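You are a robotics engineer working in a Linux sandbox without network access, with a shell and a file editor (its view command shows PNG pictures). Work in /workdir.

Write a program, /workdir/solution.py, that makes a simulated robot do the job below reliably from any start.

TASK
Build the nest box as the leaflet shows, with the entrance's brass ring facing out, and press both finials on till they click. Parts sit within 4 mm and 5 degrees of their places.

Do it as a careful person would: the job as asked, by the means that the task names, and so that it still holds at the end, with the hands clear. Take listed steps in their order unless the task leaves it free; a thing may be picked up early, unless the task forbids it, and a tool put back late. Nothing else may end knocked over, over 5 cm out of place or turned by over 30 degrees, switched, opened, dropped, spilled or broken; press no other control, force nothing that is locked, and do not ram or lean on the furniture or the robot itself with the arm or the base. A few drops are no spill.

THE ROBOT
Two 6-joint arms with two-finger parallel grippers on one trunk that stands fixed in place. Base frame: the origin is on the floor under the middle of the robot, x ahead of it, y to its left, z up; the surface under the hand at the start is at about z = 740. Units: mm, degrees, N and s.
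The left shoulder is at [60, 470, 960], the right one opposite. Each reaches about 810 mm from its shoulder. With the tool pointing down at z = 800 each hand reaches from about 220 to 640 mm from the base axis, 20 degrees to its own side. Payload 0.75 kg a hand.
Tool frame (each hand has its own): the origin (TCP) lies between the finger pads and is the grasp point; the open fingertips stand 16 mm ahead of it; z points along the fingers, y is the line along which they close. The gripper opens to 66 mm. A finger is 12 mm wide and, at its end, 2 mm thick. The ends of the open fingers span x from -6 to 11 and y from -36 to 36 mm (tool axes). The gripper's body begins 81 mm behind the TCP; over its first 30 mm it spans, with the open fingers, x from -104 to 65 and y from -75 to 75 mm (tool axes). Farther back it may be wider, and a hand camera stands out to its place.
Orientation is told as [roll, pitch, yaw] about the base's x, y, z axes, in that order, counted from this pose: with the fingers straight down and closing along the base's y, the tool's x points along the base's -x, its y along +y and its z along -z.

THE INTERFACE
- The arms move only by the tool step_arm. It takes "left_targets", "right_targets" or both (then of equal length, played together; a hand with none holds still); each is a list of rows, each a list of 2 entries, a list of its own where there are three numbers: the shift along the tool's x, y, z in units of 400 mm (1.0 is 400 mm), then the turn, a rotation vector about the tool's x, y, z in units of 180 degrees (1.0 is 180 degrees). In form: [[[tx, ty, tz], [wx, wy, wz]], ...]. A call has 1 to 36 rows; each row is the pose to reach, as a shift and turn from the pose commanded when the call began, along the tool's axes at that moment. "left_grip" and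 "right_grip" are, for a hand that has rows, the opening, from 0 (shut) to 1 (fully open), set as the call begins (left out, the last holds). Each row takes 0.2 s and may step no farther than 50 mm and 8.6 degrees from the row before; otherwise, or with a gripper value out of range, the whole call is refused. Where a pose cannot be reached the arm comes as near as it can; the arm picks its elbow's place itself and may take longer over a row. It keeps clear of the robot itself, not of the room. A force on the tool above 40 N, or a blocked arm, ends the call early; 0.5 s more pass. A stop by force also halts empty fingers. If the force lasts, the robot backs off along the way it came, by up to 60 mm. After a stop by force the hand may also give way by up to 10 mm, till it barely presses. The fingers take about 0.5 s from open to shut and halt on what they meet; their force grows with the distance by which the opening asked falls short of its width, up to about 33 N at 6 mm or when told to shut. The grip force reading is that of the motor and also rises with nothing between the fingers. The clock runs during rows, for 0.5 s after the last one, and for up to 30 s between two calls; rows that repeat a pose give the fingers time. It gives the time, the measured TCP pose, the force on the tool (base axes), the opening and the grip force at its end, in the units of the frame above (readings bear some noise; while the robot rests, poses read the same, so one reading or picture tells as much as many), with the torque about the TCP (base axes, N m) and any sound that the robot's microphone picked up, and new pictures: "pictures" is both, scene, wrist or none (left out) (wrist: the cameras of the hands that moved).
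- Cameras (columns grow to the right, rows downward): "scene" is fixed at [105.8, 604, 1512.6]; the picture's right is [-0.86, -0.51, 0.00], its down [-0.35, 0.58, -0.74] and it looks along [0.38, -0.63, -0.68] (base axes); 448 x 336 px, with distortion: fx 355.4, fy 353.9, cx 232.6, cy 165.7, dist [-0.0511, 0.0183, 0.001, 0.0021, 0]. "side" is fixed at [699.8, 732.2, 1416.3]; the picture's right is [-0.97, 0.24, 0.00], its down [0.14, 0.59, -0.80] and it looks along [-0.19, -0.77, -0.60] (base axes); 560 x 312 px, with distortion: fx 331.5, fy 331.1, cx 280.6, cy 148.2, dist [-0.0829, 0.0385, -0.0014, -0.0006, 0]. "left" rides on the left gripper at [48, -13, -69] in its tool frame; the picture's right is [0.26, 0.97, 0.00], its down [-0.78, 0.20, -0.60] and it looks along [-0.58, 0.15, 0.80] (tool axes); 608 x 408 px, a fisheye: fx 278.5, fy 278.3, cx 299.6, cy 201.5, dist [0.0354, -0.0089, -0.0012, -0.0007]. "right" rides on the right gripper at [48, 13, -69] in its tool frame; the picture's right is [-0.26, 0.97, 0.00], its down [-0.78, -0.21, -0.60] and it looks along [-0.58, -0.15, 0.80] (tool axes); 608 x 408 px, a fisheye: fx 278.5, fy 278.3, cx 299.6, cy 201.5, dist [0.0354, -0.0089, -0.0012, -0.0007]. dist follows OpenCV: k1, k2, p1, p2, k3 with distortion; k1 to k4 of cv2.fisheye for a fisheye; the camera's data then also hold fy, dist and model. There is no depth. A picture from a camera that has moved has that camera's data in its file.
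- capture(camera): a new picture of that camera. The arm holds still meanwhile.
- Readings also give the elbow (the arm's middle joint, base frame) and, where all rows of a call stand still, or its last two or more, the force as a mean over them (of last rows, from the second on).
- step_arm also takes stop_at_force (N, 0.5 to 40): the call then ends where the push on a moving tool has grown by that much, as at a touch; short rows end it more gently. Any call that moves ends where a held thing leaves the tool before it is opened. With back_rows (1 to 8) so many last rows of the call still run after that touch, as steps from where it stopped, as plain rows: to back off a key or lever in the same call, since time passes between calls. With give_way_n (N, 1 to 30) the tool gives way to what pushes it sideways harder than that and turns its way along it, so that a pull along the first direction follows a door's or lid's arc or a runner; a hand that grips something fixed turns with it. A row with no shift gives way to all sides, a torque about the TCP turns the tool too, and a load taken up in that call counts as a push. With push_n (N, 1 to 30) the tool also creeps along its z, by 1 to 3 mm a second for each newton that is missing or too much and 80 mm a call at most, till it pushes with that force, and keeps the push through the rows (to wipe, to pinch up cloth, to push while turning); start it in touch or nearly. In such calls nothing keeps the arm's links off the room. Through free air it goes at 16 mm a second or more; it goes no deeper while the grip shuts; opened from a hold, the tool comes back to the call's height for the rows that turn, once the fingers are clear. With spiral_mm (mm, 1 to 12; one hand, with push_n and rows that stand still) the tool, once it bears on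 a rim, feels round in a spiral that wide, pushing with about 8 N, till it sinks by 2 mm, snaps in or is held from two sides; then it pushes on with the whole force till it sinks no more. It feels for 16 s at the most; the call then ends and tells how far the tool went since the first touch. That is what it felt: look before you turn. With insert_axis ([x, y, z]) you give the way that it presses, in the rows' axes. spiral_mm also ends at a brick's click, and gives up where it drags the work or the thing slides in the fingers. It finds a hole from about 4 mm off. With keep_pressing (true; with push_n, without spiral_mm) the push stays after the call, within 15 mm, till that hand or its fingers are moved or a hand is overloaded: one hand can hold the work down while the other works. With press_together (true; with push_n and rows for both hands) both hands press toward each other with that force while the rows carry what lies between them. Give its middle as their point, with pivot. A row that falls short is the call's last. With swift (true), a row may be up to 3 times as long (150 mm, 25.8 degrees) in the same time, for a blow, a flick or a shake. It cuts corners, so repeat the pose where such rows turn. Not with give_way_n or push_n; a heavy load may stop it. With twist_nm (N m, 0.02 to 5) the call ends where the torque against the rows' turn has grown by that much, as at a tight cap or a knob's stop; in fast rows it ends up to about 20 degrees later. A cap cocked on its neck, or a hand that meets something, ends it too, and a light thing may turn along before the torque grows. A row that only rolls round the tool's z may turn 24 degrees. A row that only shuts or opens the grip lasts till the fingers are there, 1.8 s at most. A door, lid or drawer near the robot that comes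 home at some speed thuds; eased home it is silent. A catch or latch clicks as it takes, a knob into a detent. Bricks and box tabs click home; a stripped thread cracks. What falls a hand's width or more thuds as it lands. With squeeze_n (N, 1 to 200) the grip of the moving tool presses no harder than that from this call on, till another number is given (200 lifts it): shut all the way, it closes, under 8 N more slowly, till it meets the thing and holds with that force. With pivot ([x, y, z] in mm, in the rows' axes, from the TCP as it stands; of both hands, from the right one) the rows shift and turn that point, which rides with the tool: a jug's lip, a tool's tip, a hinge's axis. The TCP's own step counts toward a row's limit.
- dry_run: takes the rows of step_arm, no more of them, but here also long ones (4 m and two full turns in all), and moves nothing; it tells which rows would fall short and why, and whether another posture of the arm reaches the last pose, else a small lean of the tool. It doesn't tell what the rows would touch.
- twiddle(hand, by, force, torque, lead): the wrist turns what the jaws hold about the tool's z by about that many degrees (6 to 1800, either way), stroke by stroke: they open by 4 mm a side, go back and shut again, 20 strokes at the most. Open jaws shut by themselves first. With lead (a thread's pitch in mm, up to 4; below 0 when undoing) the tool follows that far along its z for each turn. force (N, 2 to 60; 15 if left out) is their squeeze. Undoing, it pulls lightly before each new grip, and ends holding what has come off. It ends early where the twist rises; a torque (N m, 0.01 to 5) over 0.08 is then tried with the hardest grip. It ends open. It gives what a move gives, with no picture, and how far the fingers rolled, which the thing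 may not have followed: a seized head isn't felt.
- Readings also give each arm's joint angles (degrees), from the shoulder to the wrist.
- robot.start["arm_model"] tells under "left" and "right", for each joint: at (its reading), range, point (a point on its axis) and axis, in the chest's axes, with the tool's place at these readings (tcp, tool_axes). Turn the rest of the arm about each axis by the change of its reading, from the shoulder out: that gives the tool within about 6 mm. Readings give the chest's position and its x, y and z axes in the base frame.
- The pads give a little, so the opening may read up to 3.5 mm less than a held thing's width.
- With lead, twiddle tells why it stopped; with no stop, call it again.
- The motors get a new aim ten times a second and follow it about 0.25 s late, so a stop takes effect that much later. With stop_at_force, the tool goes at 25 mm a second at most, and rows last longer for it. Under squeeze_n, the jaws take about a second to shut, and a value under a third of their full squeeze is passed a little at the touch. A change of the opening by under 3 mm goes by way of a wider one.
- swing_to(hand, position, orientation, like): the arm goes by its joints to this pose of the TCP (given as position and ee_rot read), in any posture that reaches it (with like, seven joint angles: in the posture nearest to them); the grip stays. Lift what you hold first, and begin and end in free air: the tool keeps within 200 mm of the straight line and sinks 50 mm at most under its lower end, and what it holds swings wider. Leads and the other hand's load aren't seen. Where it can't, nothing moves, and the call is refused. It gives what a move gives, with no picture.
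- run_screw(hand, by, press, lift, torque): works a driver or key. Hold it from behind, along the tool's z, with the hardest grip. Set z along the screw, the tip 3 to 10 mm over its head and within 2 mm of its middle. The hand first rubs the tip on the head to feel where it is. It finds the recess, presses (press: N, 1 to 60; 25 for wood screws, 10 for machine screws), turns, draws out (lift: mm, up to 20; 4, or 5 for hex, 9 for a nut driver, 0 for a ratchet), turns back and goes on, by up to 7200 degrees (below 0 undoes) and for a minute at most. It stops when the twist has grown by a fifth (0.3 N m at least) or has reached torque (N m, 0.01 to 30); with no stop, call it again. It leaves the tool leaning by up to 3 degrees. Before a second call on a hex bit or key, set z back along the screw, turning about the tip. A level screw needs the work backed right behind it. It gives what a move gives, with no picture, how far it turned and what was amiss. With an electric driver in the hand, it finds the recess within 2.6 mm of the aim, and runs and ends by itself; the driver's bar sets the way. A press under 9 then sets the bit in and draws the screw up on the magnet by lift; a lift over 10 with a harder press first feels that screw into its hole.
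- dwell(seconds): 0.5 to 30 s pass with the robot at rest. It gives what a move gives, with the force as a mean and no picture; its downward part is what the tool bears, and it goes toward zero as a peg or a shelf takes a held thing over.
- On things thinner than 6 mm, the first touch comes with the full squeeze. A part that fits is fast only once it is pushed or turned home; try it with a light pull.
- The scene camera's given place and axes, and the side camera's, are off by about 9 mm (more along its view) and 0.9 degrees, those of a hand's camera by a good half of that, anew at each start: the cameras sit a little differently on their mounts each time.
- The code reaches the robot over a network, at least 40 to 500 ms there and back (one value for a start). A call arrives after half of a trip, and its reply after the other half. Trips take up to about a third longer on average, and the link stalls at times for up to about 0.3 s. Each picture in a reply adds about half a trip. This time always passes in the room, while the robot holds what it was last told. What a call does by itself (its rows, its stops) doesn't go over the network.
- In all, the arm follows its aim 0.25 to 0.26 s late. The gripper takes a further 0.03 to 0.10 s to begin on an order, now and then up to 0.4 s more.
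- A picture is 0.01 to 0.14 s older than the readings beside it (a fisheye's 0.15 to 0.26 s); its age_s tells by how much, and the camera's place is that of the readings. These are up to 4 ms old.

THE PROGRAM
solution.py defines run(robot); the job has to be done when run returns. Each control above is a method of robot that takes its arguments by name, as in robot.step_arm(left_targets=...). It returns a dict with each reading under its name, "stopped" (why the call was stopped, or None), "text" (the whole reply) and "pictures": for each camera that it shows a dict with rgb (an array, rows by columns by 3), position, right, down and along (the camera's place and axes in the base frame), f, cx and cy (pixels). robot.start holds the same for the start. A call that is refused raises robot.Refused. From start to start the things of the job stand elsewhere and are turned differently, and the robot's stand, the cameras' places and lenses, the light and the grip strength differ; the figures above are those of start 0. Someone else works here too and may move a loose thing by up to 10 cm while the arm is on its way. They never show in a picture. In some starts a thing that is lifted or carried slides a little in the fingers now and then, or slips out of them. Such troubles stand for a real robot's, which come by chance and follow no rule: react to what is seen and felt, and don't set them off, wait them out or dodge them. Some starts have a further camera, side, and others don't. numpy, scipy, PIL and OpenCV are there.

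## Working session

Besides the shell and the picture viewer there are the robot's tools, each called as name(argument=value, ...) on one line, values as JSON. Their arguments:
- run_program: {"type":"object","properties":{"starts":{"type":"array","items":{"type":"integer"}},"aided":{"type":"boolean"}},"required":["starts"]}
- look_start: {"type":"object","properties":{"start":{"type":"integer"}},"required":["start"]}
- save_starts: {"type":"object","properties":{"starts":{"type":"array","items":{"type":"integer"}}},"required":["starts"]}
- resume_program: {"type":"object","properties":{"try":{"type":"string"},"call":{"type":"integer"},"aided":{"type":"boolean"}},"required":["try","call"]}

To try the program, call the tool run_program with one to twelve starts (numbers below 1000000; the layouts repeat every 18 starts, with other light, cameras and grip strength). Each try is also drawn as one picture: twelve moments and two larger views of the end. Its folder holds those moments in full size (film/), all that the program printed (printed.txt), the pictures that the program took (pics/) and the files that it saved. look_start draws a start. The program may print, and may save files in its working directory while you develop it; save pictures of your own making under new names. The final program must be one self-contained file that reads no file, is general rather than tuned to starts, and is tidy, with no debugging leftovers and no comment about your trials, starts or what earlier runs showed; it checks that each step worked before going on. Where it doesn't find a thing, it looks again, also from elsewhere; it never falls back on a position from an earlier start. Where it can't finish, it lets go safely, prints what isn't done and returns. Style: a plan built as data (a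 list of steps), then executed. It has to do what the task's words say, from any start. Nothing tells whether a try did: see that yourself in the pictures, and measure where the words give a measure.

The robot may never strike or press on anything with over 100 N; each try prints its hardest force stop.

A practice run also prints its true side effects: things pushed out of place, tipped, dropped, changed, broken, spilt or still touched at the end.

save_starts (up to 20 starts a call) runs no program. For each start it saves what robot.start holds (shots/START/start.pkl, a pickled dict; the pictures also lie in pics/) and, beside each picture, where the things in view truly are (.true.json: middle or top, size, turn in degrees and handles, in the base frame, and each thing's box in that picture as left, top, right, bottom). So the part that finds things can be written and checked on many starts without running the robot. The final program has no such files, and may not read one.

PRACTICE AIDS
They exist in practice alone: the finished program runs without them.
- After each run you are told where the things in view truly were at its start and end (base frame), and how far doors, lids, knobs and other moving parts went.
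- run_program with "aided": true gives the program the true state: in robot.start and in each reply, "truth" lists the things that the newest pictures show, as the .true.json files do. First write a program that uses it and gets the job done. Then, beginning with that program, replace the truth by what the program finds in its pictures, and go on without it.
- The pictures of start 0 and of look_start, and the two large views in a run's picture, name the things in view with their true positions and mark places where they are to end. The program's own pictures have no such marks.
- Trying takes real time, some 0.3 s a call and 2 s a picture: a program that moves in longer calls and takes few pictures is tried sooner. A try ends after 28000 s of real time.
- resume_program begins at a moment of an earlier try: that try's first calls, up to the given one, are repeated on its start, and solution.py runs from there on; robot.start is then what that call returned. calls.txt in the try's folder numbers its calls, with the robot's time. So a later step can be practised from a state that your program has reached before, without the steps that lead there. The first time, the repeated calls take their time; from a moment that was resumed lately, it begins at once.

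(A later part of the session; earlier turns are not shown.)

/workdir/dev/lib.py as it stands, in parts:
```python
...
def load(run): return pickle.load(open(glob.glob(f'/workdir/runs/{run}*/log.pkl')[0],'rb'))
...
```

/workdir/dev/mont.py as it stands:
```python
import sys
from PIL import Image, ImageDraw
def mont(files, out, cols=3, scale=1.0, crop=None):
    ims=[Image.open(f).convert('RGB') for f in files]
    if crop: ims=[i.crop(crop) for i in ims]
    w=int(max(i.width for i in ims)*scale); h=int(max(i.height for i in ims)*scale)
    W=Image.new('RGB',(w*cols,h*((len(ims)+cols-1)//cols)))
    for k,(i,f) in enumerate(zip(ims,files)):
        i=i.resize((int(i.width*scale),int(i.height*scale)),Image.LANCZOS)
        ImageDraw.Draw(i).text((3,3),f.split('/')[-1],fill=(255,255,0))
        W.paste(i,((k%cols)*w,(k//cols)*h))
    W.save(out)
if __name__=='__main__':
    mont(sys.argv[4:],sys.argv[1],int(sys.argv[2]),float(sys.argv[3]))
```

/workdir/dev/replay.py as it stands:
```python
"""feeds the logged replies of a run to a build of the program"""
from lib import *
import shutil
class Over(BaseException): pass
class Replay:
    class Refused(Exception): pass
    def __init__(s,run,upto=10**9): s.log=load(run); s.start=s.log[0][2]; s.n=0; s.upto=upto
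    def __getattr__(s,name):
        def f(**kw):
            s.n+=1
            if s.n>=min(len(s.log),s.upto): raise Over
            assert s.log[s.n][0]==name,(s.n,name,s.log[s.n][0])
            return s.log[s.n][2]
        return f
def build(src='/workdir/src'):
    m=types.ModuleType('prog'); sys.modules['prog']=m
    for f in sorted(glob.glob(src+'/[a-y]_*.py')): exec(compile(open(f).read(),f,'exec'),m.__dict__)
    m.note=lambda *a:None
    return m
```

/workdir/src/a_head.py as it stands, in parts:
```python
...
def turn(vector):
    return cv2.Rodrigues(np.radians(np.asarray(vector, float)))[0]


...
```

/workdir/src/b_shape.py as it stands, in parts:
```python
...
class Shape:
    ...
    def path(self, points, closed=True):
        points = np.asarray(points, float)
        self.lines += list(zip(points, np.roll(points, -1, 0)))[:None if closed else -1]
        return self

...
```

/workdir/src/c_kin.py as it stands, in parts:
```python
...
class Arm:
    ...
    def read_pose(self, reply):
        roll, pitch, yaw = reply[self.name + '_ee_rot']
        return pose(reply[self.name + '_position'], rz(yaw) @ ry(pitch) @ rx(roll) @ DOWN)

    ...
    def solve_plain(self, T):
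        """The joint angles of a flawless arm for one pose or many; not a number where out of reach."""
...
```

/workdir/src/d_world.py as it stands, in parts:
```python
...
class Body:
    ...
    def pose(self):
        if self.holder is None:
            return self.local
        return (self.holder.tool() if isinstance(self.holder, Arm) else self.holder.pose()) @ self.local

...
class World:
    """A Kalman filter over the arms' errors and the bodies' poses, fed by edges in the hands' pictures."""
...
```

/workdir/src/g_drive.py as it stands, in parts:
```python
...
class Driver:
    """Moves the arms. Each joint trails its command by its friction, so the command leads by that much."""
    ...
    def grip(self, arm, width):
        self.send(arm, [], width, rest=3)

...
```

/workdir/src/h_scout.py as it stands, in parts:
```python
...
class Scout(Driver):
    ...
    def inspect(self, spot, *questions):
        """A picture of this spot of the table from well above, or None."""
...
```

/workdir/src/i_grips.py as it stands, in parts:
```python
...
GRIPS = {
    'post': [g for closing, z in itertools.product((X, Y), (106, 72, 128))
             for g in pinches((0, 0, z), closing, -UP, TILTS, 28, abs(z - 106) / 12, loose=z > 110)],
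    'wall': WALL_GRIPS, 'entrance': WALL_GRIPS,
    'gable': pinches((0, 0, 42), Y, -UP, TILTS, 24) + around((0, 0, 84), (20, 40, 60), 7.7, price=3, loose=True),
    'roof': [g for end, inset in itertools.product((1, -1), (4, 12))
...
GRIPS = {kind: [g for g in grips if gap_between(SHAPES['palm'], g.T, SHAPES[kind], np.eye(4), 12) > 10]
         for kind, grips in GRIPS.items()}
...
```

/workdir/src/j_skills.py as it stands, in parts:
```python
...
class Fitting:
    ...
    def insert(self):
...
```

View /workdir/v/m.png

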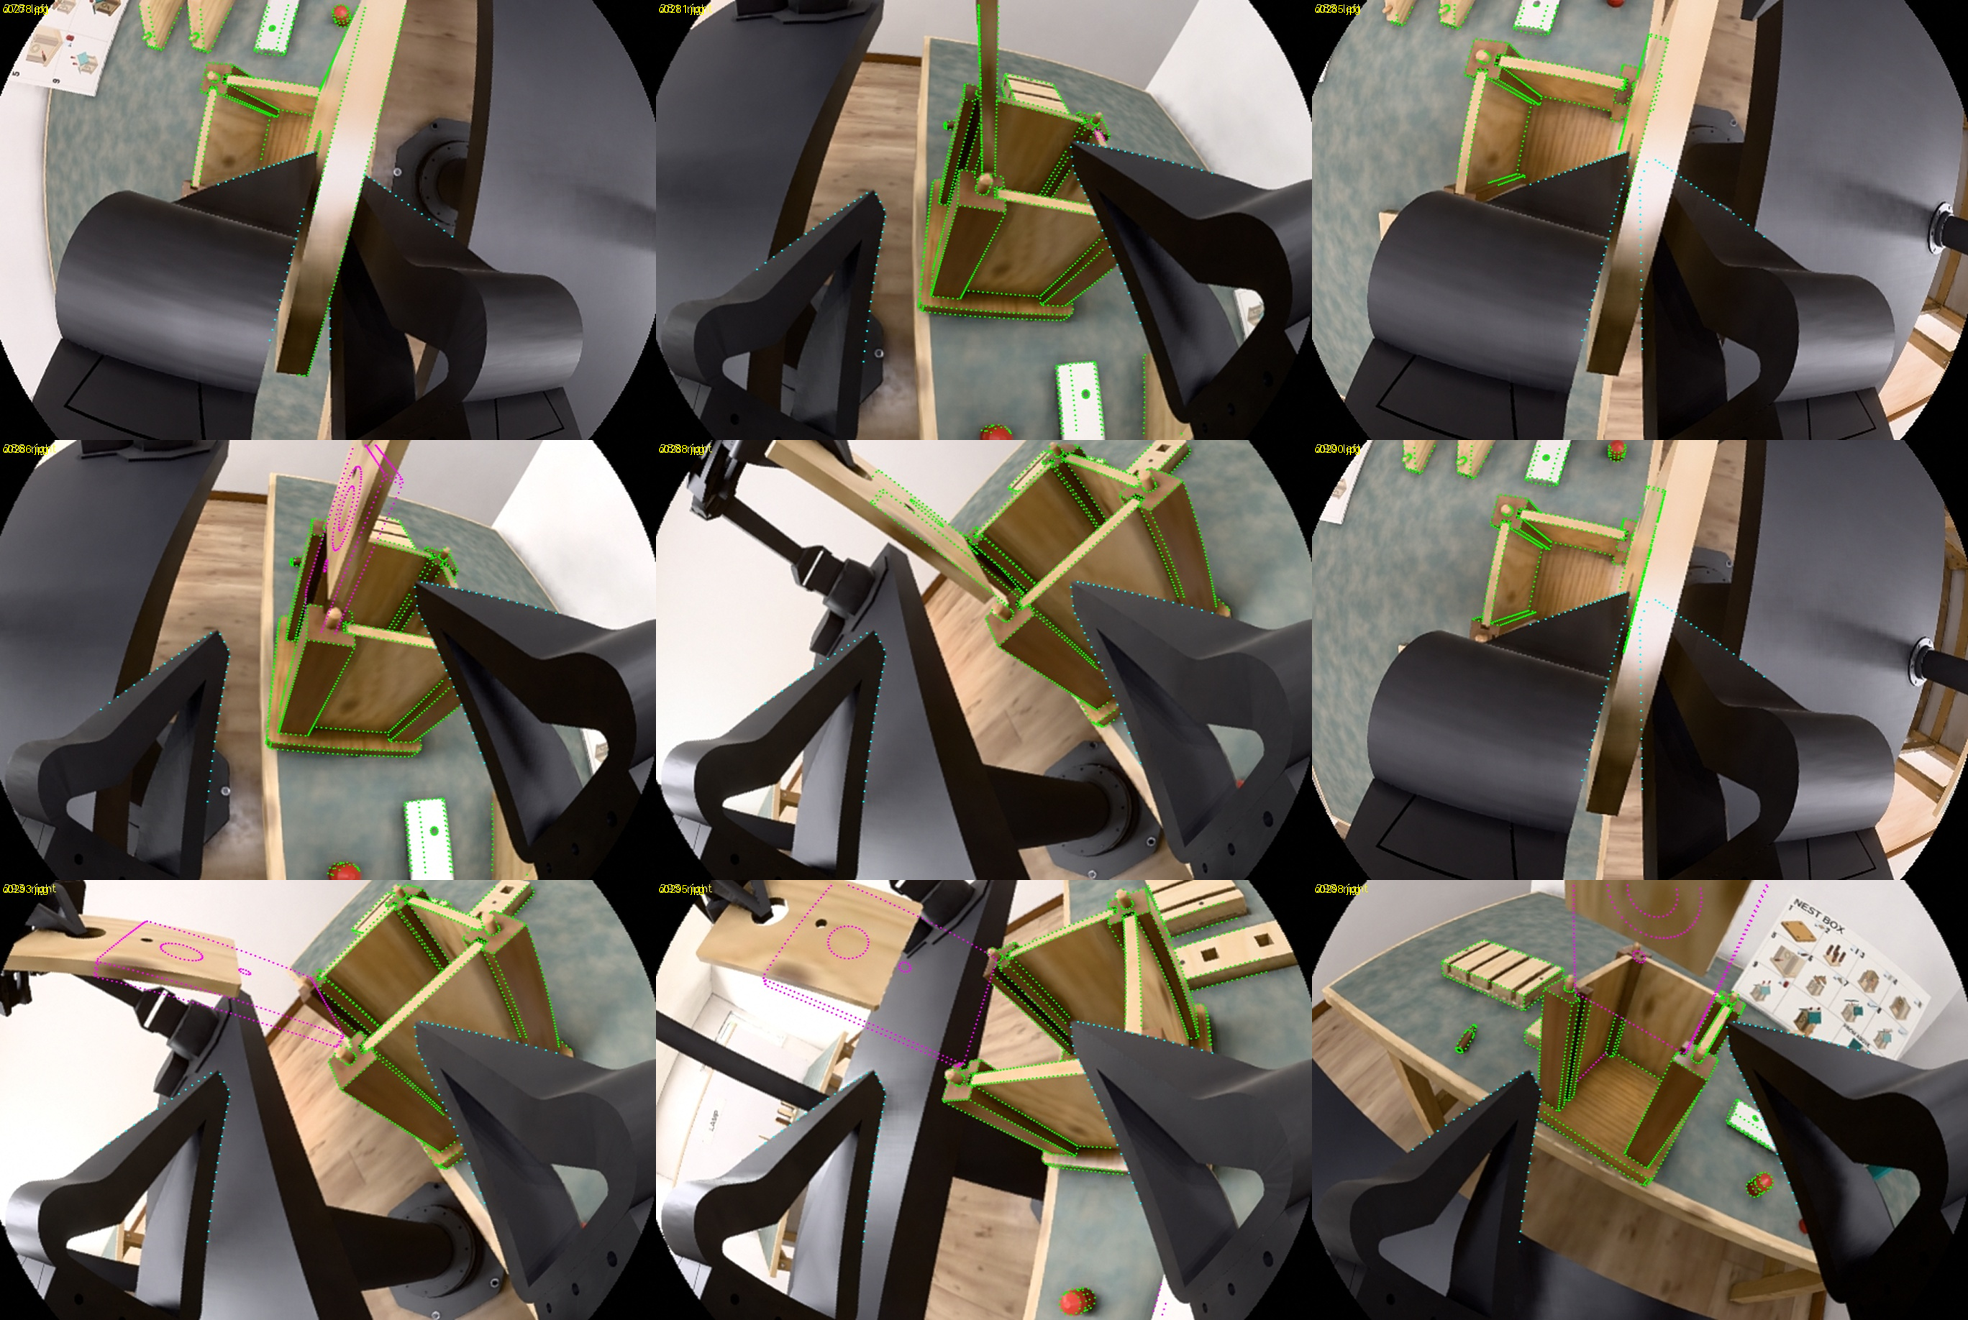

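```bash
cd /workdir/dev; cat t19.py; echo ----; cat looks.py; echo ----; cat t20.py; echo; cd ../runs; sed -n '/^31[0-9] /p;/^32[0-2] /p' 019_start50/notes.txt | cut -c1-420; echo; awk '$1>=440 && $1<=500' 019_start60/notes.txt | cut -c1-300
```

```text
"""dumps the filter's state before and after each look of a run of build src18"""
from replay import *
import inspect
for run in sys.argv[1:]:
    m=build('/workdir/bak/src18'); R=Replay(run); out=[]
    def look(d,arm):
        v=d.photo(arm); w=d.world
        why=[f.function for f in inspect.stack(0)[1:5]]
        def st(): return dict(cov=w.cov.copy(),table=w.table,arms=[{k:(x.copy() if isinstance(x,np.ndarray) else x) for k,x in a.__dict__.items() if k not in('held','grip')} for a in w.arms],
            held=[None if not a.held else (w.bodies.index(a.held),m.GRIPS[a.held.kind].index(a.grip),a.grip.T) for a in w.arms],
            bodies=[(b.kind,b.local,None if b.holder is None else b.holder.name if isinstance(b.holder,m.Arm) else w.bodies.index(b.holder),b.home) for b in w.bodies])
        before=st(); w.see(arm,v.shot)
        out.append(dict(n=R.n,arm=arm.name,why=why,before=before,marks=[(b.fit,b.seen) for b in w.bodies],after=[b.local for b in w.bodies]))
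        return v
    m.Driver.look=look
    try: m.run(R)
    except Over: pass
    except Exception as e: print(run,repr(e))
    pickle.dump(out,open(f'/tmp/looks/{run}.pkl','wb')); print(run,R.n,len(R.log),len(out),flush=True)
----
from lib import *
def world_at(L,e):
    st=e['before']; w=World(L[0][2]); w.table=st['table']
    for a,d in zip(w.arms,st['arms']): a.__dict__.update({k:(x.copy() if isinstance(x,np.ndarray) else x) for k,x in d.items()})
    for k,local,h,home in st['bodies']: b=w.add(k,local,np.ones(6)); b.home=home
    for b,(k,local,h,home) in zip(w.bodies,st['bodies']): b.holder=None if h is None else w.arms[h=='right'] if isinstance(h,str) else w.bodies[h]
    for a,h in zip(w.arms,st['held']):
        if h: a.held=w.bodies[h[0]]; a.grip=types.SimpleNamespace(T=h[2])
    w.cov=st['cov'].copy(); arm=w.arms[e['arm']=='right']
    return w,arm,Shot(L[e['n']][2]['pictures'][e['arm']])
def looks(run): return load(run),pickle.load(open(f'/tmp/looks/{run}.pkl','rb'))
----
from looks import *
np.set_printoptions(precision=1)
rnd=np.random.default_rng(1); res={}
for run in sys.argv[1:]:
    L,E=looks(run)
    for e in E:
        why=e['why'][0] if e['why'][0]!='observe' else e['why'][1]
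        if why not in('hold_look','watch') or rnd.random()>float(os.environ.get('P',.5)): continue
        for far in (0,rnd.uniform(6,22)):
            w,arm,shot=world_at(L,e); holder=arm if why=='hold_look' else w.other(arm); part=holder.held
            if part is None: break
            i=w.bodies.index(part); good=e['after'][i]
            if far:
                down=unit(-holder.tool()[2,:3]*[1,0,1]); A=pad_frame(part); part.local=part.local@A@nudge(np.r_[-far*down,0,rnd.normal()*3,0])@inv(A)
            t0=time.process_time(); w.weigh(arm,shot,slid(part)); dt=time.process_time()-t0
            err=norm(apply(part.local,part.shape.corners)-apply(good,part.shape.corners)).max()
            res.setdefault((why,part.kind,far>0),[]).append((err,part.fit,dt))
            if err>(4 if far else 2): print(run,e['n'],why,part.kind,'far %.0f err %.1f fit %.2f old %.2f'%(far,err,part.fit,e['marks'][i][0]),twist_of(part.local@inv(good)),flush=True)
for k,v in sorted(res.items()): v=np.array(v); print(k,len(v),'median err %.1f'%np.median(v[:,0]),'>4:',(v[:,0]>4).sum(),'cpu %.1f'%v[:,2].mean())

311   sighted 0.89 75 [ 0.  0.  0.  0.  0. -0.]
313   at grip 1.91 0.2
314   at grip 0.22 -0.33
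315   width 11.7 32.7
317   held 0.78 [ 0.1  0.1 -1.  -0.3 -0.4 -0.3] 11.7
319   ! None {'right hand out of reach, approached as far as the arm can': "row 12 (row 12: the arm can't take that pose from this posture; short by 7.0 mm and 1.0 degrees)"}
319 TROUBLE the right arm was stopped on its way
321   held 0.77 [ 0.1 -0.  -0.6  0.4 -1.   0.3] 11.7

440   at grip 1.18 -1.16
441   width 9.4 32.5
446    poor post:26/65
446   held 0.98 [-0.1 -0.1  1.3 -0.5  1.  -0.7] 9.4
449   watched 0.94 0.97 [-3.4 22.9  3.5 -0.4  1.1 -0.3] [ 0.7  0.1 -0.7]
450   hover (1.02, -5.71)
451   felt [-0.3  6.8  0.8  0.  -0.1  0. ]
451   tap [-0.3  6.8  0.8  0.  -0.1  0. ] IN
452   in -1.0 [-0.3  3.6  1.4  0.4  0.  -0.4] [ 15.7 -13.8  -1.1]
453   push 4 [-0.2  0.8  3.4  0.1  0.1 -0.9] [ 2.5 -7.1  3.7] 9.3
455   watched 0.96 0.93 [ 0.6  1.8  1.   0.2  0.2 -0.6] 
455   seated [ 0.6  1.8  1.   0.2  0.2 -0.6] True True
458 DONE 0.82 255 1.23 -0.1 [-0.2 -0.1  1.1  0.1  0.2 -0.3]
458 STEP 14
458 KEPT k14 time 1210.3
458 PASS right 7.63 1.85 [ 300.    0. 1049.] [ 0.6  0.  -0.8] [-0.4  0.  -0.9]
460   sighted 0.67 413 [-0.  0.  0. -0.  0. -0.]
462   at grip 1.34 -0.41
463   width 44.7 32.4
465   held 0.72 [-1.1  0.1 -0.4  0.2  0.2 -0.3] 44.7
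467   ! stopped in row 13 (right hand): the held thing left the tool; the commanded pose is now the measured one {}
467 TROUBLE the ridge left the fingers
471 PASS right 2.15 1.85 [ 300.    0. 1049.] [-0.6  0.  -0.8] [ 0.4  0.  -0.9]
473   sighted 0.8 419 [ 0.4  0.4  0.   0.  -0.  -0.1]
475   at grip 2.59 -0.06
476   at grip 1.1 0.59
477   width 44.6 32.2
479   held 0.72 [-0.3  0.1 -1.   0.6  0.5  0. ] 44.6
482   held 0.72 [-0.2  0.1 -1.3  0.7  0.5 -0. ] 44.6
484   sighted 0.69 366 [-0.4 -0.2  0.9  0.2 -0.3 -0.1]
486   at grip 2.08 1.35
487   at grip 0.84 1.1
488   width 44.4 32.2
494   held 0.63 [-1.2  0.1 -2.2  0.6  0.2  0.1] 44.4
497    poor roof:0/49
497   watched 0.96 0.73 [-1.5  0.  36.4  0.7  0.3 -0.3] [-0.1  1.   0.1]
498   hover (2.2, -4.6)
499   hover (1.73, -3.92)
500   hover (0.96, -4.48)
```

```bash
cd /workdir/runs; awk '$1>=420 && $1<=520' 019_start61/notes.txt | cut -c1-200; grep -h "out of reach" 019_start62/notes.txt 019_start71/notes.txt | cut -c1-500
```

```text
420   watched 0.94 0.93 [-0.2  1.9  0.7  0.4  0.5 -0.5] 
420   seated [-0.2  1.9  0.7  0.4  0.5 -0.5] True True
423 DONE 0.95 251 1.08 0.13 [-1.4 -0.2 -0.   0.1  0.5 -0.2]
423 STEP 14
423 KEPT k14 time 1169.5
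423 PASS right 13.21 1.18 [ 300.    0. 1049.] [ 0.7  0.  -0.7] [-0.6  0.  -0.8]
426   sighted 0.68 349 [-0. -0. -0.  0. -0. -0.]
428   at grip 0.66 0.86
429   width 44.6 24.1
431   held 0.81 [ 0.5 -0.2  4.  -1.3  8.8 -0.3] 44.6
435   held 0.77 [ 1.3 -0.1  3.2  0.1  9.2  0.1] 44.6
437   sighted 0.6 431 [-0.3 -2.6 14.7  7.5  3.6  0.5]
437 TROUBLE things are not where they were
440   held 0.76 [ 0.6 -0.6  2.7 -1.5  8.3  0.2] 44.6
442   down [-0.3 -0.5 -0.2 -0.3  0.1  0.2]
446 MOVED 0.75 [-0.9  0.1  0.  -0.   0.   0.5]
446 PASS right 13.24 1.59 [ 300.    0. 1049.] [ 0.7  0.  -0.7] [-0.4  0.  -0.9]
448   sighted 0.66 357 [-0.  -0.2 -0.   0.  -0.  -0. ]
450   at grip 2.83 -0.32
451   at grip 1.23 0.39
452   width 44.6 24.4
454   held 0.78 [-1.1 -0.5  4.3 -1.3  8.1 -0.1] 44.6
457   held 0.79 [-0.8 -0.3  4.2  1.1  8.5  0.3] 44.6
459   sighted 0.73 450 [-1.7 -5.5 15.8  6.7  2.9  2. ]
459 TROUBLE things are not where they were
462   held 0.77 [-1.6 -0.7  3.8 -1.   7.7  0.1] 44.6
464   down [ 0.6 -0.9 -0.1 -0.2 -0.1 -0.1]
468 MOVED 0.76 [ 0.9 -0.3  0.  -0.   0.   0.1]
468 PASS right 12.82 2.19 [ 300.    0. 1049.] [ 0.7  0.  -0.7] [-0.6  0.  -0.8]
470   sighted 0.67 359 [-0.1 -0.1 -0.   0.  -0.  -0. ]
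472   at grip 1.86 -0.63
473   at grip 0.58 0.51
474   width 44.8 23.9
476   held 0.81 [-2.  -0.4  5.4 -0.3  8.1  1.6] 44.8
479   held 0.76 [-0.3 -0.5  3.5  2.1  8.4  1.2] 44.8
481   sighted 0.7 434 [-6.4 -5.8  7.6  0.7  1.9  4.2]
483   at grip 2.4 -1.2
484   at grip 1.67 -0.25
485   width 44.8 23.4
490   held 0.71 [ 0.9 -0.  -1.1 -0.1 -0.4  0.3] 44.8
494   watched 0.56 0.97 [-1.5 -1.8 28.2 -0.4  0.3  1.2] [-0.1  1.  -0.1]
495   hover (0.3, -5.98)
496   felt [ 1.1  0.1 23.9 -0.2 -0.1 -0.2]
497   held 0.58 [ 0.6  0.2 -1.4  1.6 -0.  -1. ] 44.8
498   watched 0.83 0.95 [ 2.9 -1.1 32.2 -1.5  0.  -1. ] 
498   tap [ 2.9 -1.1 32.2 -1.5  0.  -1. ] --
500   held 0.8 [ 0.5  0.7 -1.2  2.4  0.2 -1.4] 44.8
503   watched 0.8 0.88 [ 0.6 -1.4 41.8  0.5  0.   0.2] 
504   hover (1.12, -4.97)
505   felt [-0.2 -0.6 24.3 -0.2 -0.4 -0.2]
506   held 0.83 [ 0.5  0.8 -1.1  2.5  0.2 -1.6] 44.8
507   watched 0.7 0.97 [-0.6 -0.8 23.3 -0.3  0.1  0.3] 
507   tap [-0.6 -0.8 23.3 -0.3  0.1  0.3] IN
508   in -1.0 [ 1.2 -1.   2.1 -0.4 -0.7 -0.1] [ 2.3 -7.  10.3]
509   push 4 [ 1.  -0.9  1.6 -0.6 -0.6  0. ] [-1.   1.1  8.7] 44.8
511   watched 0.88 0.99 [ 0.9  0.4  3.3  1.6 -1.1  0.5] 
511   seated [ 0.9  0.4  3.3  1.6 -1.1  0.5] True True
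514    poor ridge:46/353
514 DONE 0.46 353 1.64 -4.51 [ 1.1  0.9  3.3  1.6 -1.3  0.4]
515 DONE 0.89 282 0.72 -0.44 [ 0.5  0.2  0.4  1.2 -0.   0.3]
515 STEP 15
515 KEPT k15 time 1414.7
515 FIT finial 0.8 left [279.9 330.3 756.5] z [-0.4  0.3 -0.9] [ 3.3 -5.7 18.4]
517   sighted 0.93 94 [ 0.  -0.1  0.  -0.  -0.  -0.1]
519   at grip 1.31 -0.37
520   width 20.5 24.1
339   ! None {'right hand out of reach, approached as far as the arm can': "row 13 (row 13: the arm can't take that pose from this posture; short by 28.0 mm and 3.0 degrees)"}
366   ! None {'right hand out of reach, approached as far as the arm can': 'row 11 (row 11: the arm is stretched; short by 24.0 mm and 2.0 degrees)'}
```

```bash
cd /workdir/runs/019_start60; python - <<'E'
import pickle, numpy as np
L=pickle.load(open('log.pkl','rb'))
for i in range(462,473):
    r=L[i][2]
    t=[(x['centre'],x.get('yaw'),{k:v for k,v in x.items() if k not in('name','centre','yaw','size','box','handles')}) for x in r.get('truth',[]) if 'ridge' in x['name']]
    print(i,L[i][0],list(L[i][1])[:2],r.get('time'),r.get('right_position'),r.get('right_ee_rot'),r.get('right_gripper_width'),t)
print(L[467][2]['text'][:600])
print(np.round([np.array(t[0])*400 for t in L[467][1]['right_targets']][:16]))
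E
cd ../019_start50; python - <<'E'
import pickle, numpy as np, sys
sys.path.insert(0,'/workdir/dev')
from lib import *
for run,n in (('019_start50',319),('019_start62',339),('019_start71',366)):
    L=load(run); w=World(L[0][2]); a=w.arms[1]
    for i in range(n-2,n+2):
        r=L[i][2]
        if 'right_position' in r: print(run,i,list(L[i][1])[:1],len(list(L[i][1].values())[0]),r['right_joint angles'],r['right_position'])
    i=max(j for j in range(n) if 'right_position' in L[j][2]); B=a.read_pose(L[i][2])
    print(np.array([a.solve_plain(B@pose(np.array(t)*400,turn(np.array(v)*180))) for t,v in L[n][1]['right_targets']]).round(0)[::2])
E
```

```text
462 step_arm ['right_targets'] 1222.8 [322.9, -233.4, 761.2] [-0.4, 36.6, -119.7] 62.1 [([336.0, -207.0, 751.0], 60.0, {'tilt': 0, 'foot_top_z': [740.0, 762.0]})]
463 step_arm ['right_targets', 'right_grip'] 1224.9 [322.8, -232.1, 760.5] [-0.4, 36.6, -119.8] 44.7 [([336.0, -206.0, 751.0], 61.0, {'tilt': 0, 'foot_top_z': [740.0, 762.0]})]
464 step_arm ['right_targets'] 1226.8 [321.7, -230.6, 800.4] [-0.2, 36.8, -119.8] 44.7 [([336.0, -205.0, 792.0], 60.0, {'tilt': 1, 'foot_top_z': [780.0, 803.0]})]
465 capture ['camera'] None None None None [([336.0, -205.0, 792.0], 60.0, {'tilt': 1, 'foot_top_z': [780.0, 804.0]})]
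466 step_arm ['left_targets'] 1233.4 [321.1, -231.2, 800.6] [-0.1, 36.8, -119.6] 44.7 [([335.0, -206.0, 792.0], 60.0, {'tilt': 1, 'foot_top_z': [780.0, 804.0]})]
467 step_arm ['right_targets'] 1237.0 [314.8, -214.2, 915.4] [-4.5, 38.7, -118.7] 0.0 [([340.0, -248.0, 751.0], 54.0, {'tilt': 180, 'foot_top_z': [740.0, 762.0]})]
468 step_arm ['right_targets', 'right_grip'] 1239.6 [314.5, -214.2, 914.3] [-4.6, 38.6, -118.7] 62.0 [([340.0, -248.0, 751.0], 54.0, {'tilt': 180, 'foot_top_z': [740.0, 762.0]})]
469 step_arm ['right_targets'] 1241.6 [305.9, -236.8, 952.5] [-5.2, 37.9, -119.4] 62.0 [([340.0, -248.0, 751.0], 54.0, {'tilt': 180, 'foot_top_z': [740.0, 762.0]})]
470 step_arm ['right_targets', 'right_grip'] 1246.2 [301.1, -253.7, 934.4] [14.2, 24.5, -83.8] 65.9 [([340.0, -248.0, 751.0], 54.0, {'tilt': 180, 'foot_top_z': [740.0, 762.0]})]
471 capture ['camera'] None None None None [([340.0, -248.0, 751.0], 54.0, {'tilt': 180, 'foot_top_z': [740.0, 762.0]})]
472 step_arm ['right_targets', 'right_grip'] 1257.0 [371.4, -211.4, 806.4] [-1.8, 37.6, 52.7] 62.1 [([340.0, -248.0, 751.0], 54.0, {'tilt': 180, 'foot_top_z': [740.0, 762.0]})]
time: 1237.0
left_position: [295.3, 336.0, 1092.9]
left_ee_rot: [1.2, -15.1, -25.9]
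left_force: [0.2, 1.0, -0.8]
left_wrist_torque: [-0.18, -0.15, -0.07]
left_gripper_width: 18.6
left_finger_force: 0.0
left_joint angles: [31.7, -26.2, 0.0, 110.5, -2.7, 80.9, 5.9]
left_elbow: [-8.7, 513.9, 1255.5]
right_position: [314.8, -214.2, 915.4]
right_ee_rot: [-4.5, 38.7, -118.7]
right_force: [1.0, -0.4, 6.5]
right_wrist_torque: [-0.03, 0.28, 0.29]
right_gripper_width: 0.0
right_finger_force: 24.8
right_joint angles: [33.7, -7.0, 0.0, 137.4, 54.3, 26.2, 105.9]
right_elbow: [77.8, -458.3, 1264.1]
right jo
[[   6.   -3.   -3.]
 [  17.   -2.   -5.]
 [  24.   -5.  -10.]
 [  33.   -8.  -16.]
 [  43.  -11.  -24.]
 [  53.  -15.  -34.]
 [  62.  -18.  -45.]
 [  68.  -19.  -57.]
 [  73.  -19.  -69.]
 [  77.  -16.  -81.]
 [  79.  -13.  -90.]
 [  80.   -9.  -98.]
 [  81.   -5. -105.]
 [  82.   -3. -109.]
 [  83.   -0. -113.]
 [  82.   -2. -103.]]
019_start50 318 ['right_targets'] 28 [71.2, -24.6, 0.0, 99.1, -12.5, 75.3, 35.3] [202.3, -183.1, 1169.6]
019_start50 319 ['right_targets'] 27 [136.1, -44.0, 0.0, 80.3, -66.5, 91.5, 53.2] [134.4, -287.4, 1408.1]
019_start50 320 ['right_targets'] 34 [77.2, 47.8, 0.0, 59.9, -21.5, 70.9, 88.0] [251.3, 57.3, 838.6]
[[ 71. -27.  99. -14.  73.  36.]
 [ 72. -31.  97. -17.  69.  38.]
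 [ 72. -34.  97. -19.  66.  39.]
 [ 74. -36.  94. -20.  67.  38.]
 [ 79. -38.  89. -21.  69.  37.]
 [ 85. -41.  82. -23.  72.  35.]
 [-83. -42.  76. 140. 132.  -1.]
 [-83. -37.  72. 143. 131.   1.]
 [-79. -40.  72. 139. 130.   0.]
 [ 91. -40.  73. -22.  75.  34.]
 [ 94. -35.  74. -26.  75.  40.]
 [ 94. -28.  75. -26.  74.  47.]
 [ 94. -22.  76. -27.  74.  53.]
 [ 93. -17.  77. -27.  73.  57.]]
019_start62 338 ['right_targets'] 28 [64.3, -19.5, 0.0, 90.7, 2.2, 76.2, -164.0] [203.9, -153.3, 1191.3]
019_start62 339 ['right_targets'] 27 [136.2, -39.3, 0.0, 70.8, -60.2, 89.6, -144.1] [108.7, -276.7, 1434.8]
019_start62 340 ['right_targets'] 34 [73.2, 50.8, 0.0, 52.4, -10.7, 77.1, -98.2] [256.9, 57.4, 838.9]
[[  64.  -21.   90.    1.   74. -163.]
 [  65.  -26.   89.   -2.   70. -161.]
 [  65.  -29.   88.   -4.   67. -160.]
 [  68.  -31.   86.   -5.   68. -161.]
 [  73.  -33.   81.   -7.   70. -162.]
 [  80.  -37.   74.   -9.   73. -164.]
 [ -99.  -39.   68.  172.  133. -174.]
 [ -92.  -34.   65.  166.  130. -178.]
 [ -91.  -37.   65.  166.  131. -177.]
 [  89.  -36.   66.  -12.   77. -162.]
 [  89.  -30.   67.  -12.   77. -158.]
 [  88.  -23.   68.  -12.   76. -151.]
 [  88.  -19.   69.  -13.   76. -147.]
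 [  88.  -14.   70.  -13.   75. -143.]]
019_start71 364 ['left_targets'] 6 [33.3, 57.5, 0.0, 37.1, 43.3, 69.5, -75.7] [527.1, -10.1, 905.8]
019_start71 365 ['right_targets'] 29 [27.9, 0.9, 0.0, 35.6, 53.0, 32.7, -80.4] [368.4, -209.5, 1597.1]
019_start71 366 ['right_targets'] 29 [-12.4, -22.0, 0.0, 34.7, 98.9, 35.6, -72.9] [110.7, -363.4, 1715.6]
019_start71 367 ['right_targets'] 34 [63.2, -4.1, 0.0, 48.3, -33.8, 116.4, -90.7] [280.3, -255.0, 1311.5]
[[  28.   -1.   36.   53.   32.  -80.]
 [  27.   -5.   35.   54.   32.  -77.]
 [  27.   -9.   35.   55.   31.  -75.]
 [  26.  -13.   35.   57.   30.  -73.]
 [  25.  -18.   34.   59.   29.  -71.]
 [  -1.  -22.   34.   88.   34.  -71.]
 [-148.  -19.   34. -150.   44.  -39.]
 [-150.  -15.   33. -148.   43.  -36.]
 [-151.  -11.   33. -147.   42.  -34.]
 [-148.  -15.   33. -149.   45.  -39.]
 [-143.  -16.   34. -152.   49.  -44.]
 [-137.  -18.   35. -157.   55.  -53.]
 [-124.  -21.   35. -168.   63.  -64.]
 [  14.  -23.   36.   61.   52.  -88.]
 [  54.  -20.   36.   12.   54.  -87.]]
```

```bash
cd /workdir/runs; python - <<'E'
import glob,re,numpy as np
for f in sorted(glob.glob('01[89]*/notes.txt')):
    prev=None; out=[]; kind=''
    for l in open(f):
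        t=l.split()
        if len(t)<2: continue
        if t[1] in('FIT','MOVE'): kind=t[2]
        if t[1]=='PASS': kind='pass'
        if t[1]=='width': prev=np.zeros(6); touched=False; force=t[3]
        if t[1]=='felt': touched=True
        if t[1]=='held':
            v=np.array(re.search(r'\[(.*)\]',l).group(1).split(),float)
            d=v-prev
            if np.abs(d[:3]).max()>4 or np.abs(d[3:]).max()>5: out.append('%s %s%s %s'%(t[0],kind,'*' if touched else '',d[[0,2,4]].round().astype(int).tolist()))
            prev=v
    print(f[:12],force,out[:9])
E
cd 019_start60; python ../../dev/mont.py /workdir/v/m.png 2 1 pics/*460_right* pics/*473_right* pics/*484_left* pics/*471_right* 2>&1 | tail -1; ls pics | tail -3
```

```text
018_start39/ 33.3 ['219 wall [-7, -5, 2]', '269 wall [-7, -4, 2]', '468 ridge* [-2, 0, 7]', '476 ridge* [-1, 0, 5]']
018_start40/ 33.5 ['418 pass* [1, 0, -7]']
018_start41/ 33.2 ['378 gable* [1, 0, -6]']
018_start43/ 24.4 []
018_start45/ 24.4 []
018_start49/ 24.2 []
018_start50/ 25.5 ['106 post [-1, 12, 0]']
018_start56/ 33.2 []
019_start45/ 33.1 ['285 entrance* [-16, 60, 2]', '290 entrance* [-5, 4, 1]', '335 entrance* [-17, -1, -10]']
019_start50/ 32.2 ['198 wall* [-4, 4, 4]', '207 wall* [-4, -5, -4]', '209 wall* [4, 6, 4]', '236 wall [-2, 6, 0]']
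019_start60/ 32.2 []
019_start61/ 24.5 ['431 pass [0, 4, 9]', '454 pass [-1, 4, 8]', '476 pass [-2, 5, 8]']
019_start62/ 21.9 []
019_start63/ 27.2 []
019_start65/ 32.8 []
019_start66/ 28.9 ['428 gable [2, 6, 0]', '489 pass [5, -8, 2]', '514 pass [1, 1, -7]', '550 finial [0, -4, 0]']
019_start69/ 33.2 []
019_start71/ 30.1 ['204 wall [2, 7, 1]', '228 entrance [1, 3, -6]', '244 entrance* [0, -1, 6]', '255 entrance* [-1, -1, 6]', '557 entrance* [0, 6, -1]', '580 entrance* [0, 0, -5]']
FileNotFoundError: [Errno 2] No such file or directory: 'pics/*460_right*'
607_left.png
610_right.json
610_right.png
```

```bash
cd /workdir/dev; python - <<'E'
from lib import *
L=load('019_start60')
ims=[]
for n in (460,473,484,471):
    p=list(L[n][2]['pictures'].values())[0]['rgb']; ims.append(cv2.resize(p,None,fx=1.5,fy=1.5,interpolation=cv2.INTER_CUBIC))
cv2.imwrite('/workdir/v/m.png',np.vstack([np.hstack(ims[:2]),np.hstack(ims[2:])])[...,::-1])
for run in sorted(glob.glob('/workdir/runs/019*')):
    L=load(os.path.basename(run)); 
    print(run[-7:],[(t['tilt'],t['foot_top_z']) for t in L[0][2]['truth'] if 'ridge' in t['name']], [(t['name'][:9],t.get('tilt')) for t in L[-1][2].get('truth',[]) if t.get('tilt',0)>3 and 'perch' not in t['name']])
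print([t for t in L[0][2]['truth'] if 'ridge' in t['name']])
E
```

```text
start45 [(0, [740.0, 762.0])] [('entrance ', 90), ('teal roof', 90), ('teal roof', 90)]
start50 [(0, [740.0, 762.0])] [('teal roof', 135), ('teal roof', 135)]
start60 [(0, [740.0, 762.0])] [('teal roof', 135), ('teal roof', 45), ('white rid', 180)]
start61 [(0, [740.0, 762.0])] [('teal roof', 135), ('teal roof', 135)]
start62 [(0, [740.0, 762.0])] [('teal roof', 135), ('teal roof', 135)]
start63 [(0, [740.0, 762.0])] [('teal roof', 135), ('teal roof', 135)]
start65 [(0, [740.0, 762.0])] [('teal roof', 135), ('teal roof', 45)]
start66 [(0, [740.0, 762.0])] [('teal roof', 135), ('teal roof', 45)]
start69 [(0, [740.0, 762.0])] [('teal roof', 45), ('teal roof', 135)]
start71 [(0, [740.0, 762.0])] [('teal roof', 90), ('teal roof', 90)]
[{'name': 'white ridge bar', 'centre': [448.0, -187.0, 751.0], 'size': [176.0, 46.0, 22.0], 'yaw': -84.0, 'tilt': 0, 'foot_top_z': [740.0, 762.0]}]
```

View /workdir/v/m.png

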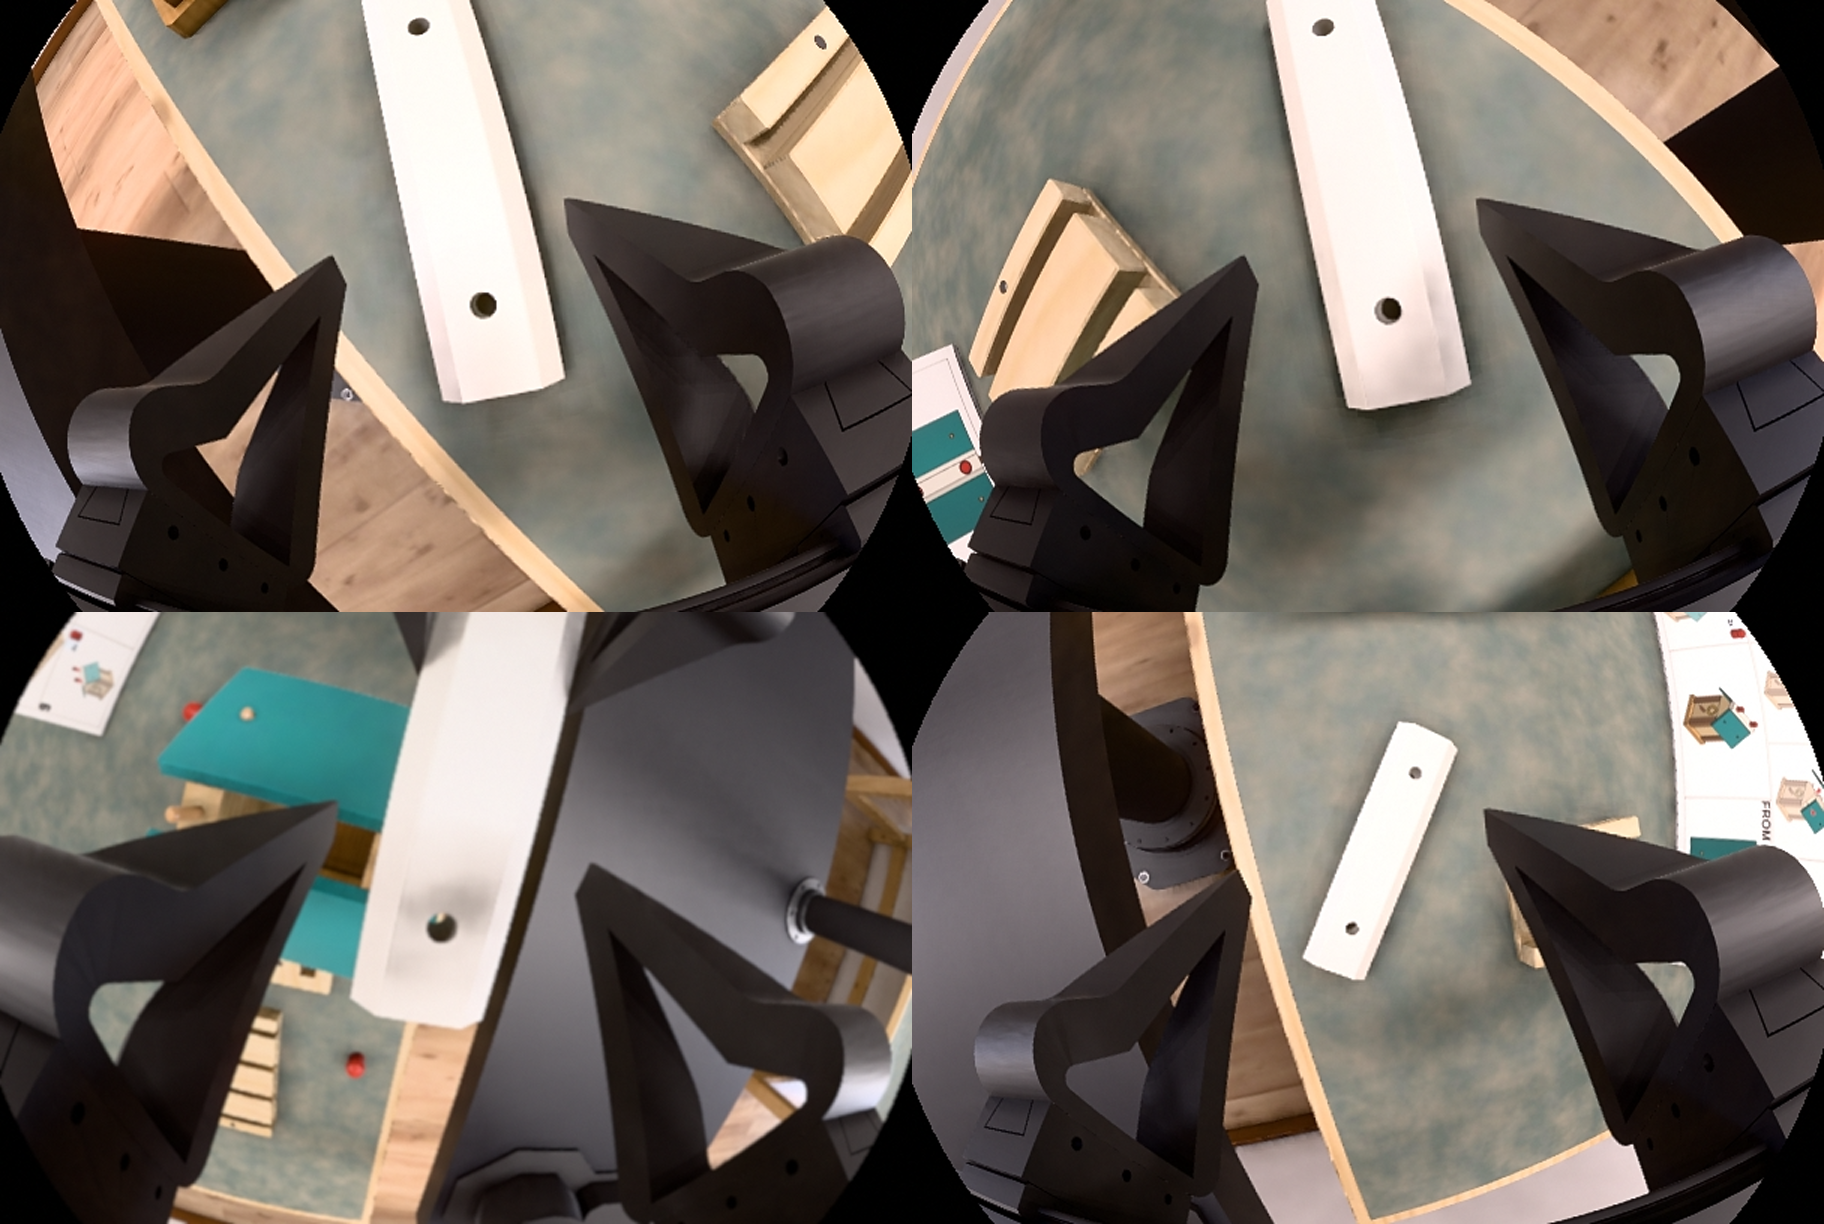

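```bash
cd /workdir/dev; cat > t24.py <<'E'
"""dumps the filter's state before and after each look of a run: t24.py build run..."""
from replay import *
import inspect
for run in sys.argv[2:]:
    m=build('/workdir/bak/'+sys.argv[1]); R=Replay(run); out=[]; made={}
    def wrap(name):
        f=getattr(m,name)
        def g(body,*a):
            q=f(body,*a); made[id(q)]=(name,body,a,q); return q
        setattr(m,name,g)
    for name in('slid','shoved','settled'): wrap(name)
    plain=m.Driver.look
    def look(d,arm,*qs):
        w=d.world; why=[f.function for f in inspect.stack(0)[1:5]]
        before=dict(cov=w.cov.copy(),table=w.table,arms=[{k:(x.copy() if isinstance(x,np.ndarray) else x) for k,x in a.__dict__.items() if k not in('held','grip')} for a in w.arms],
            held=[None if not a.held else (w.bodies.index(a.held),m.GRIPS[a.held.kind].index(a.grip),a.grip.T) for a in w.arms],
            bodies=[(b.kind,b.local,None if b.holder is None else b.holder.name if isinstance(b.holder,m.Arm) else w.bodies.index(b.holder),b.home) for b in w.bodies])
        n=R.n+1; v=plain(d,arm,*qs)
        out.append(dict(n=n,arm=arm.name,why=why,before=before,marks=[(b.fit,b.marks.seen) for b in w.bodies],after=[b.local for b in w.bodies],qs=[(made[id(q)][0],w.bodies.index(q.body),made[id(q)][2]) for q in qs]))
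        return v
    m.Driver.look=look
    try: m.run(R)
    except Over: pass
    except Exception as e: print(run,repr(e))
    pickle.dump(out,open(f'/tmp/looks/{run}.pkl','wb')); print(run,R.n,len(R.log),len(out),flush=True)
E
mkdir -p /tmp/looks; (OMP_NUM_THREADS=1 nohup python t24.py src19 019_start45 019_start61 019_start66 019_start63 019_start69 > /tmp/d1.txt 2>&1 &); (OMP_NUM_THREADS=1 nohup python t24.py src19 019_start50 019_start60 019_start71 019_start62 > /tmp/d2.txt 2>&1 &) ; sleep 1; cat lib.py
```

```text
import os
os.environ.setdefault('OMP_NUM_THREADS','1'); os.environ.setdefault('OPENBLAS_NUM_THREADS','1')
import glob, pickle, json, time, sys, types
_m=types.ModuleType('sol'); sys.modules['sol']=_m
for _f in sorted(glob.glob('/workdir/src/[a-y]_*.py')): exec(compile(open(_f).read(),_f,'exec'),_m.__dict__)
globals().update({k:v for k,v in _m.__dict__.items() if not k.startswith('__')})
np.set_printoptions(suppress=True,linewidth=200,precision=2)
exec(open('/workdir/dev/aid.py').read())
def start_truth(s):
    seen={}
    for f in glob.glob(f'/workdir/shots/{s%18}/pics/*.true.json'):
        for t in json.load(open(f))['things']: seen[(t['name'],tuple(t['centre']))]=t
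    return [seen[k] for k in sorted(seen)]
def save(im,f='/workdir/v/m.png'): cv2.imwrite(f,im[...,::-1])
def grid(ims,cols):
    h=max(i.shape[0] for i in ims);w=max(i.shape[1] for i in ims)
    W=np.zeros((h*((len(ims)+cols-1)//cols),w*cols,3),np.uint8)
    for k,i in enumerate(ims): W[(k//cols)*h:(k//cols)*h+i.shape[0],(k%cols)*w:(k%cols)*w+i.shape[1]]=i
    return W
def load(run): return pickle.load(open(glob.glob(f'/workdir/runs/{run}*/log.pkl')[0],'rb'))
COL=dict(floor=(230,160,70),post=(120,70,30),wall=(220,200,120),entrance=(255,220,0),gable=(240,220,170),roof=(0,160,160),ridge=(255,255,255),finial=(255,0,0),perch=(150,70,30))
def topdown(things,text='',s=.4,extra=()):
    im=np.full((int(660*s),int(1250*s),3),(70,100,90),np.uint8)
    px=lambda P:np.c_[(625-P[:,1])*s,(830-P[:,0])*s].round().astype(np.int32)
    for y in (470,-470): cv2.circle(im,tuple(px(np.array([[60,y]]))[0].tolist()),int(590*s),(100,130,160),1)
    for k,T in sorted(things,key=lambda t:'rack' not in t[0]):
        cv2.fillConvexPoly(im,cv2.convexHull(px(apply(T,SHAPES[k].corners))),COL.get(k,(170,150,110)))
    for P in extra: cv2.polylines(im,[cv2.convexHull(px(P))],True,(255,0,255),1)
    cv2.putText(im,text,(4,16),0,.5,(255,255,0),1); im[-1]=0; im[:,-1]=0
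    return im
```

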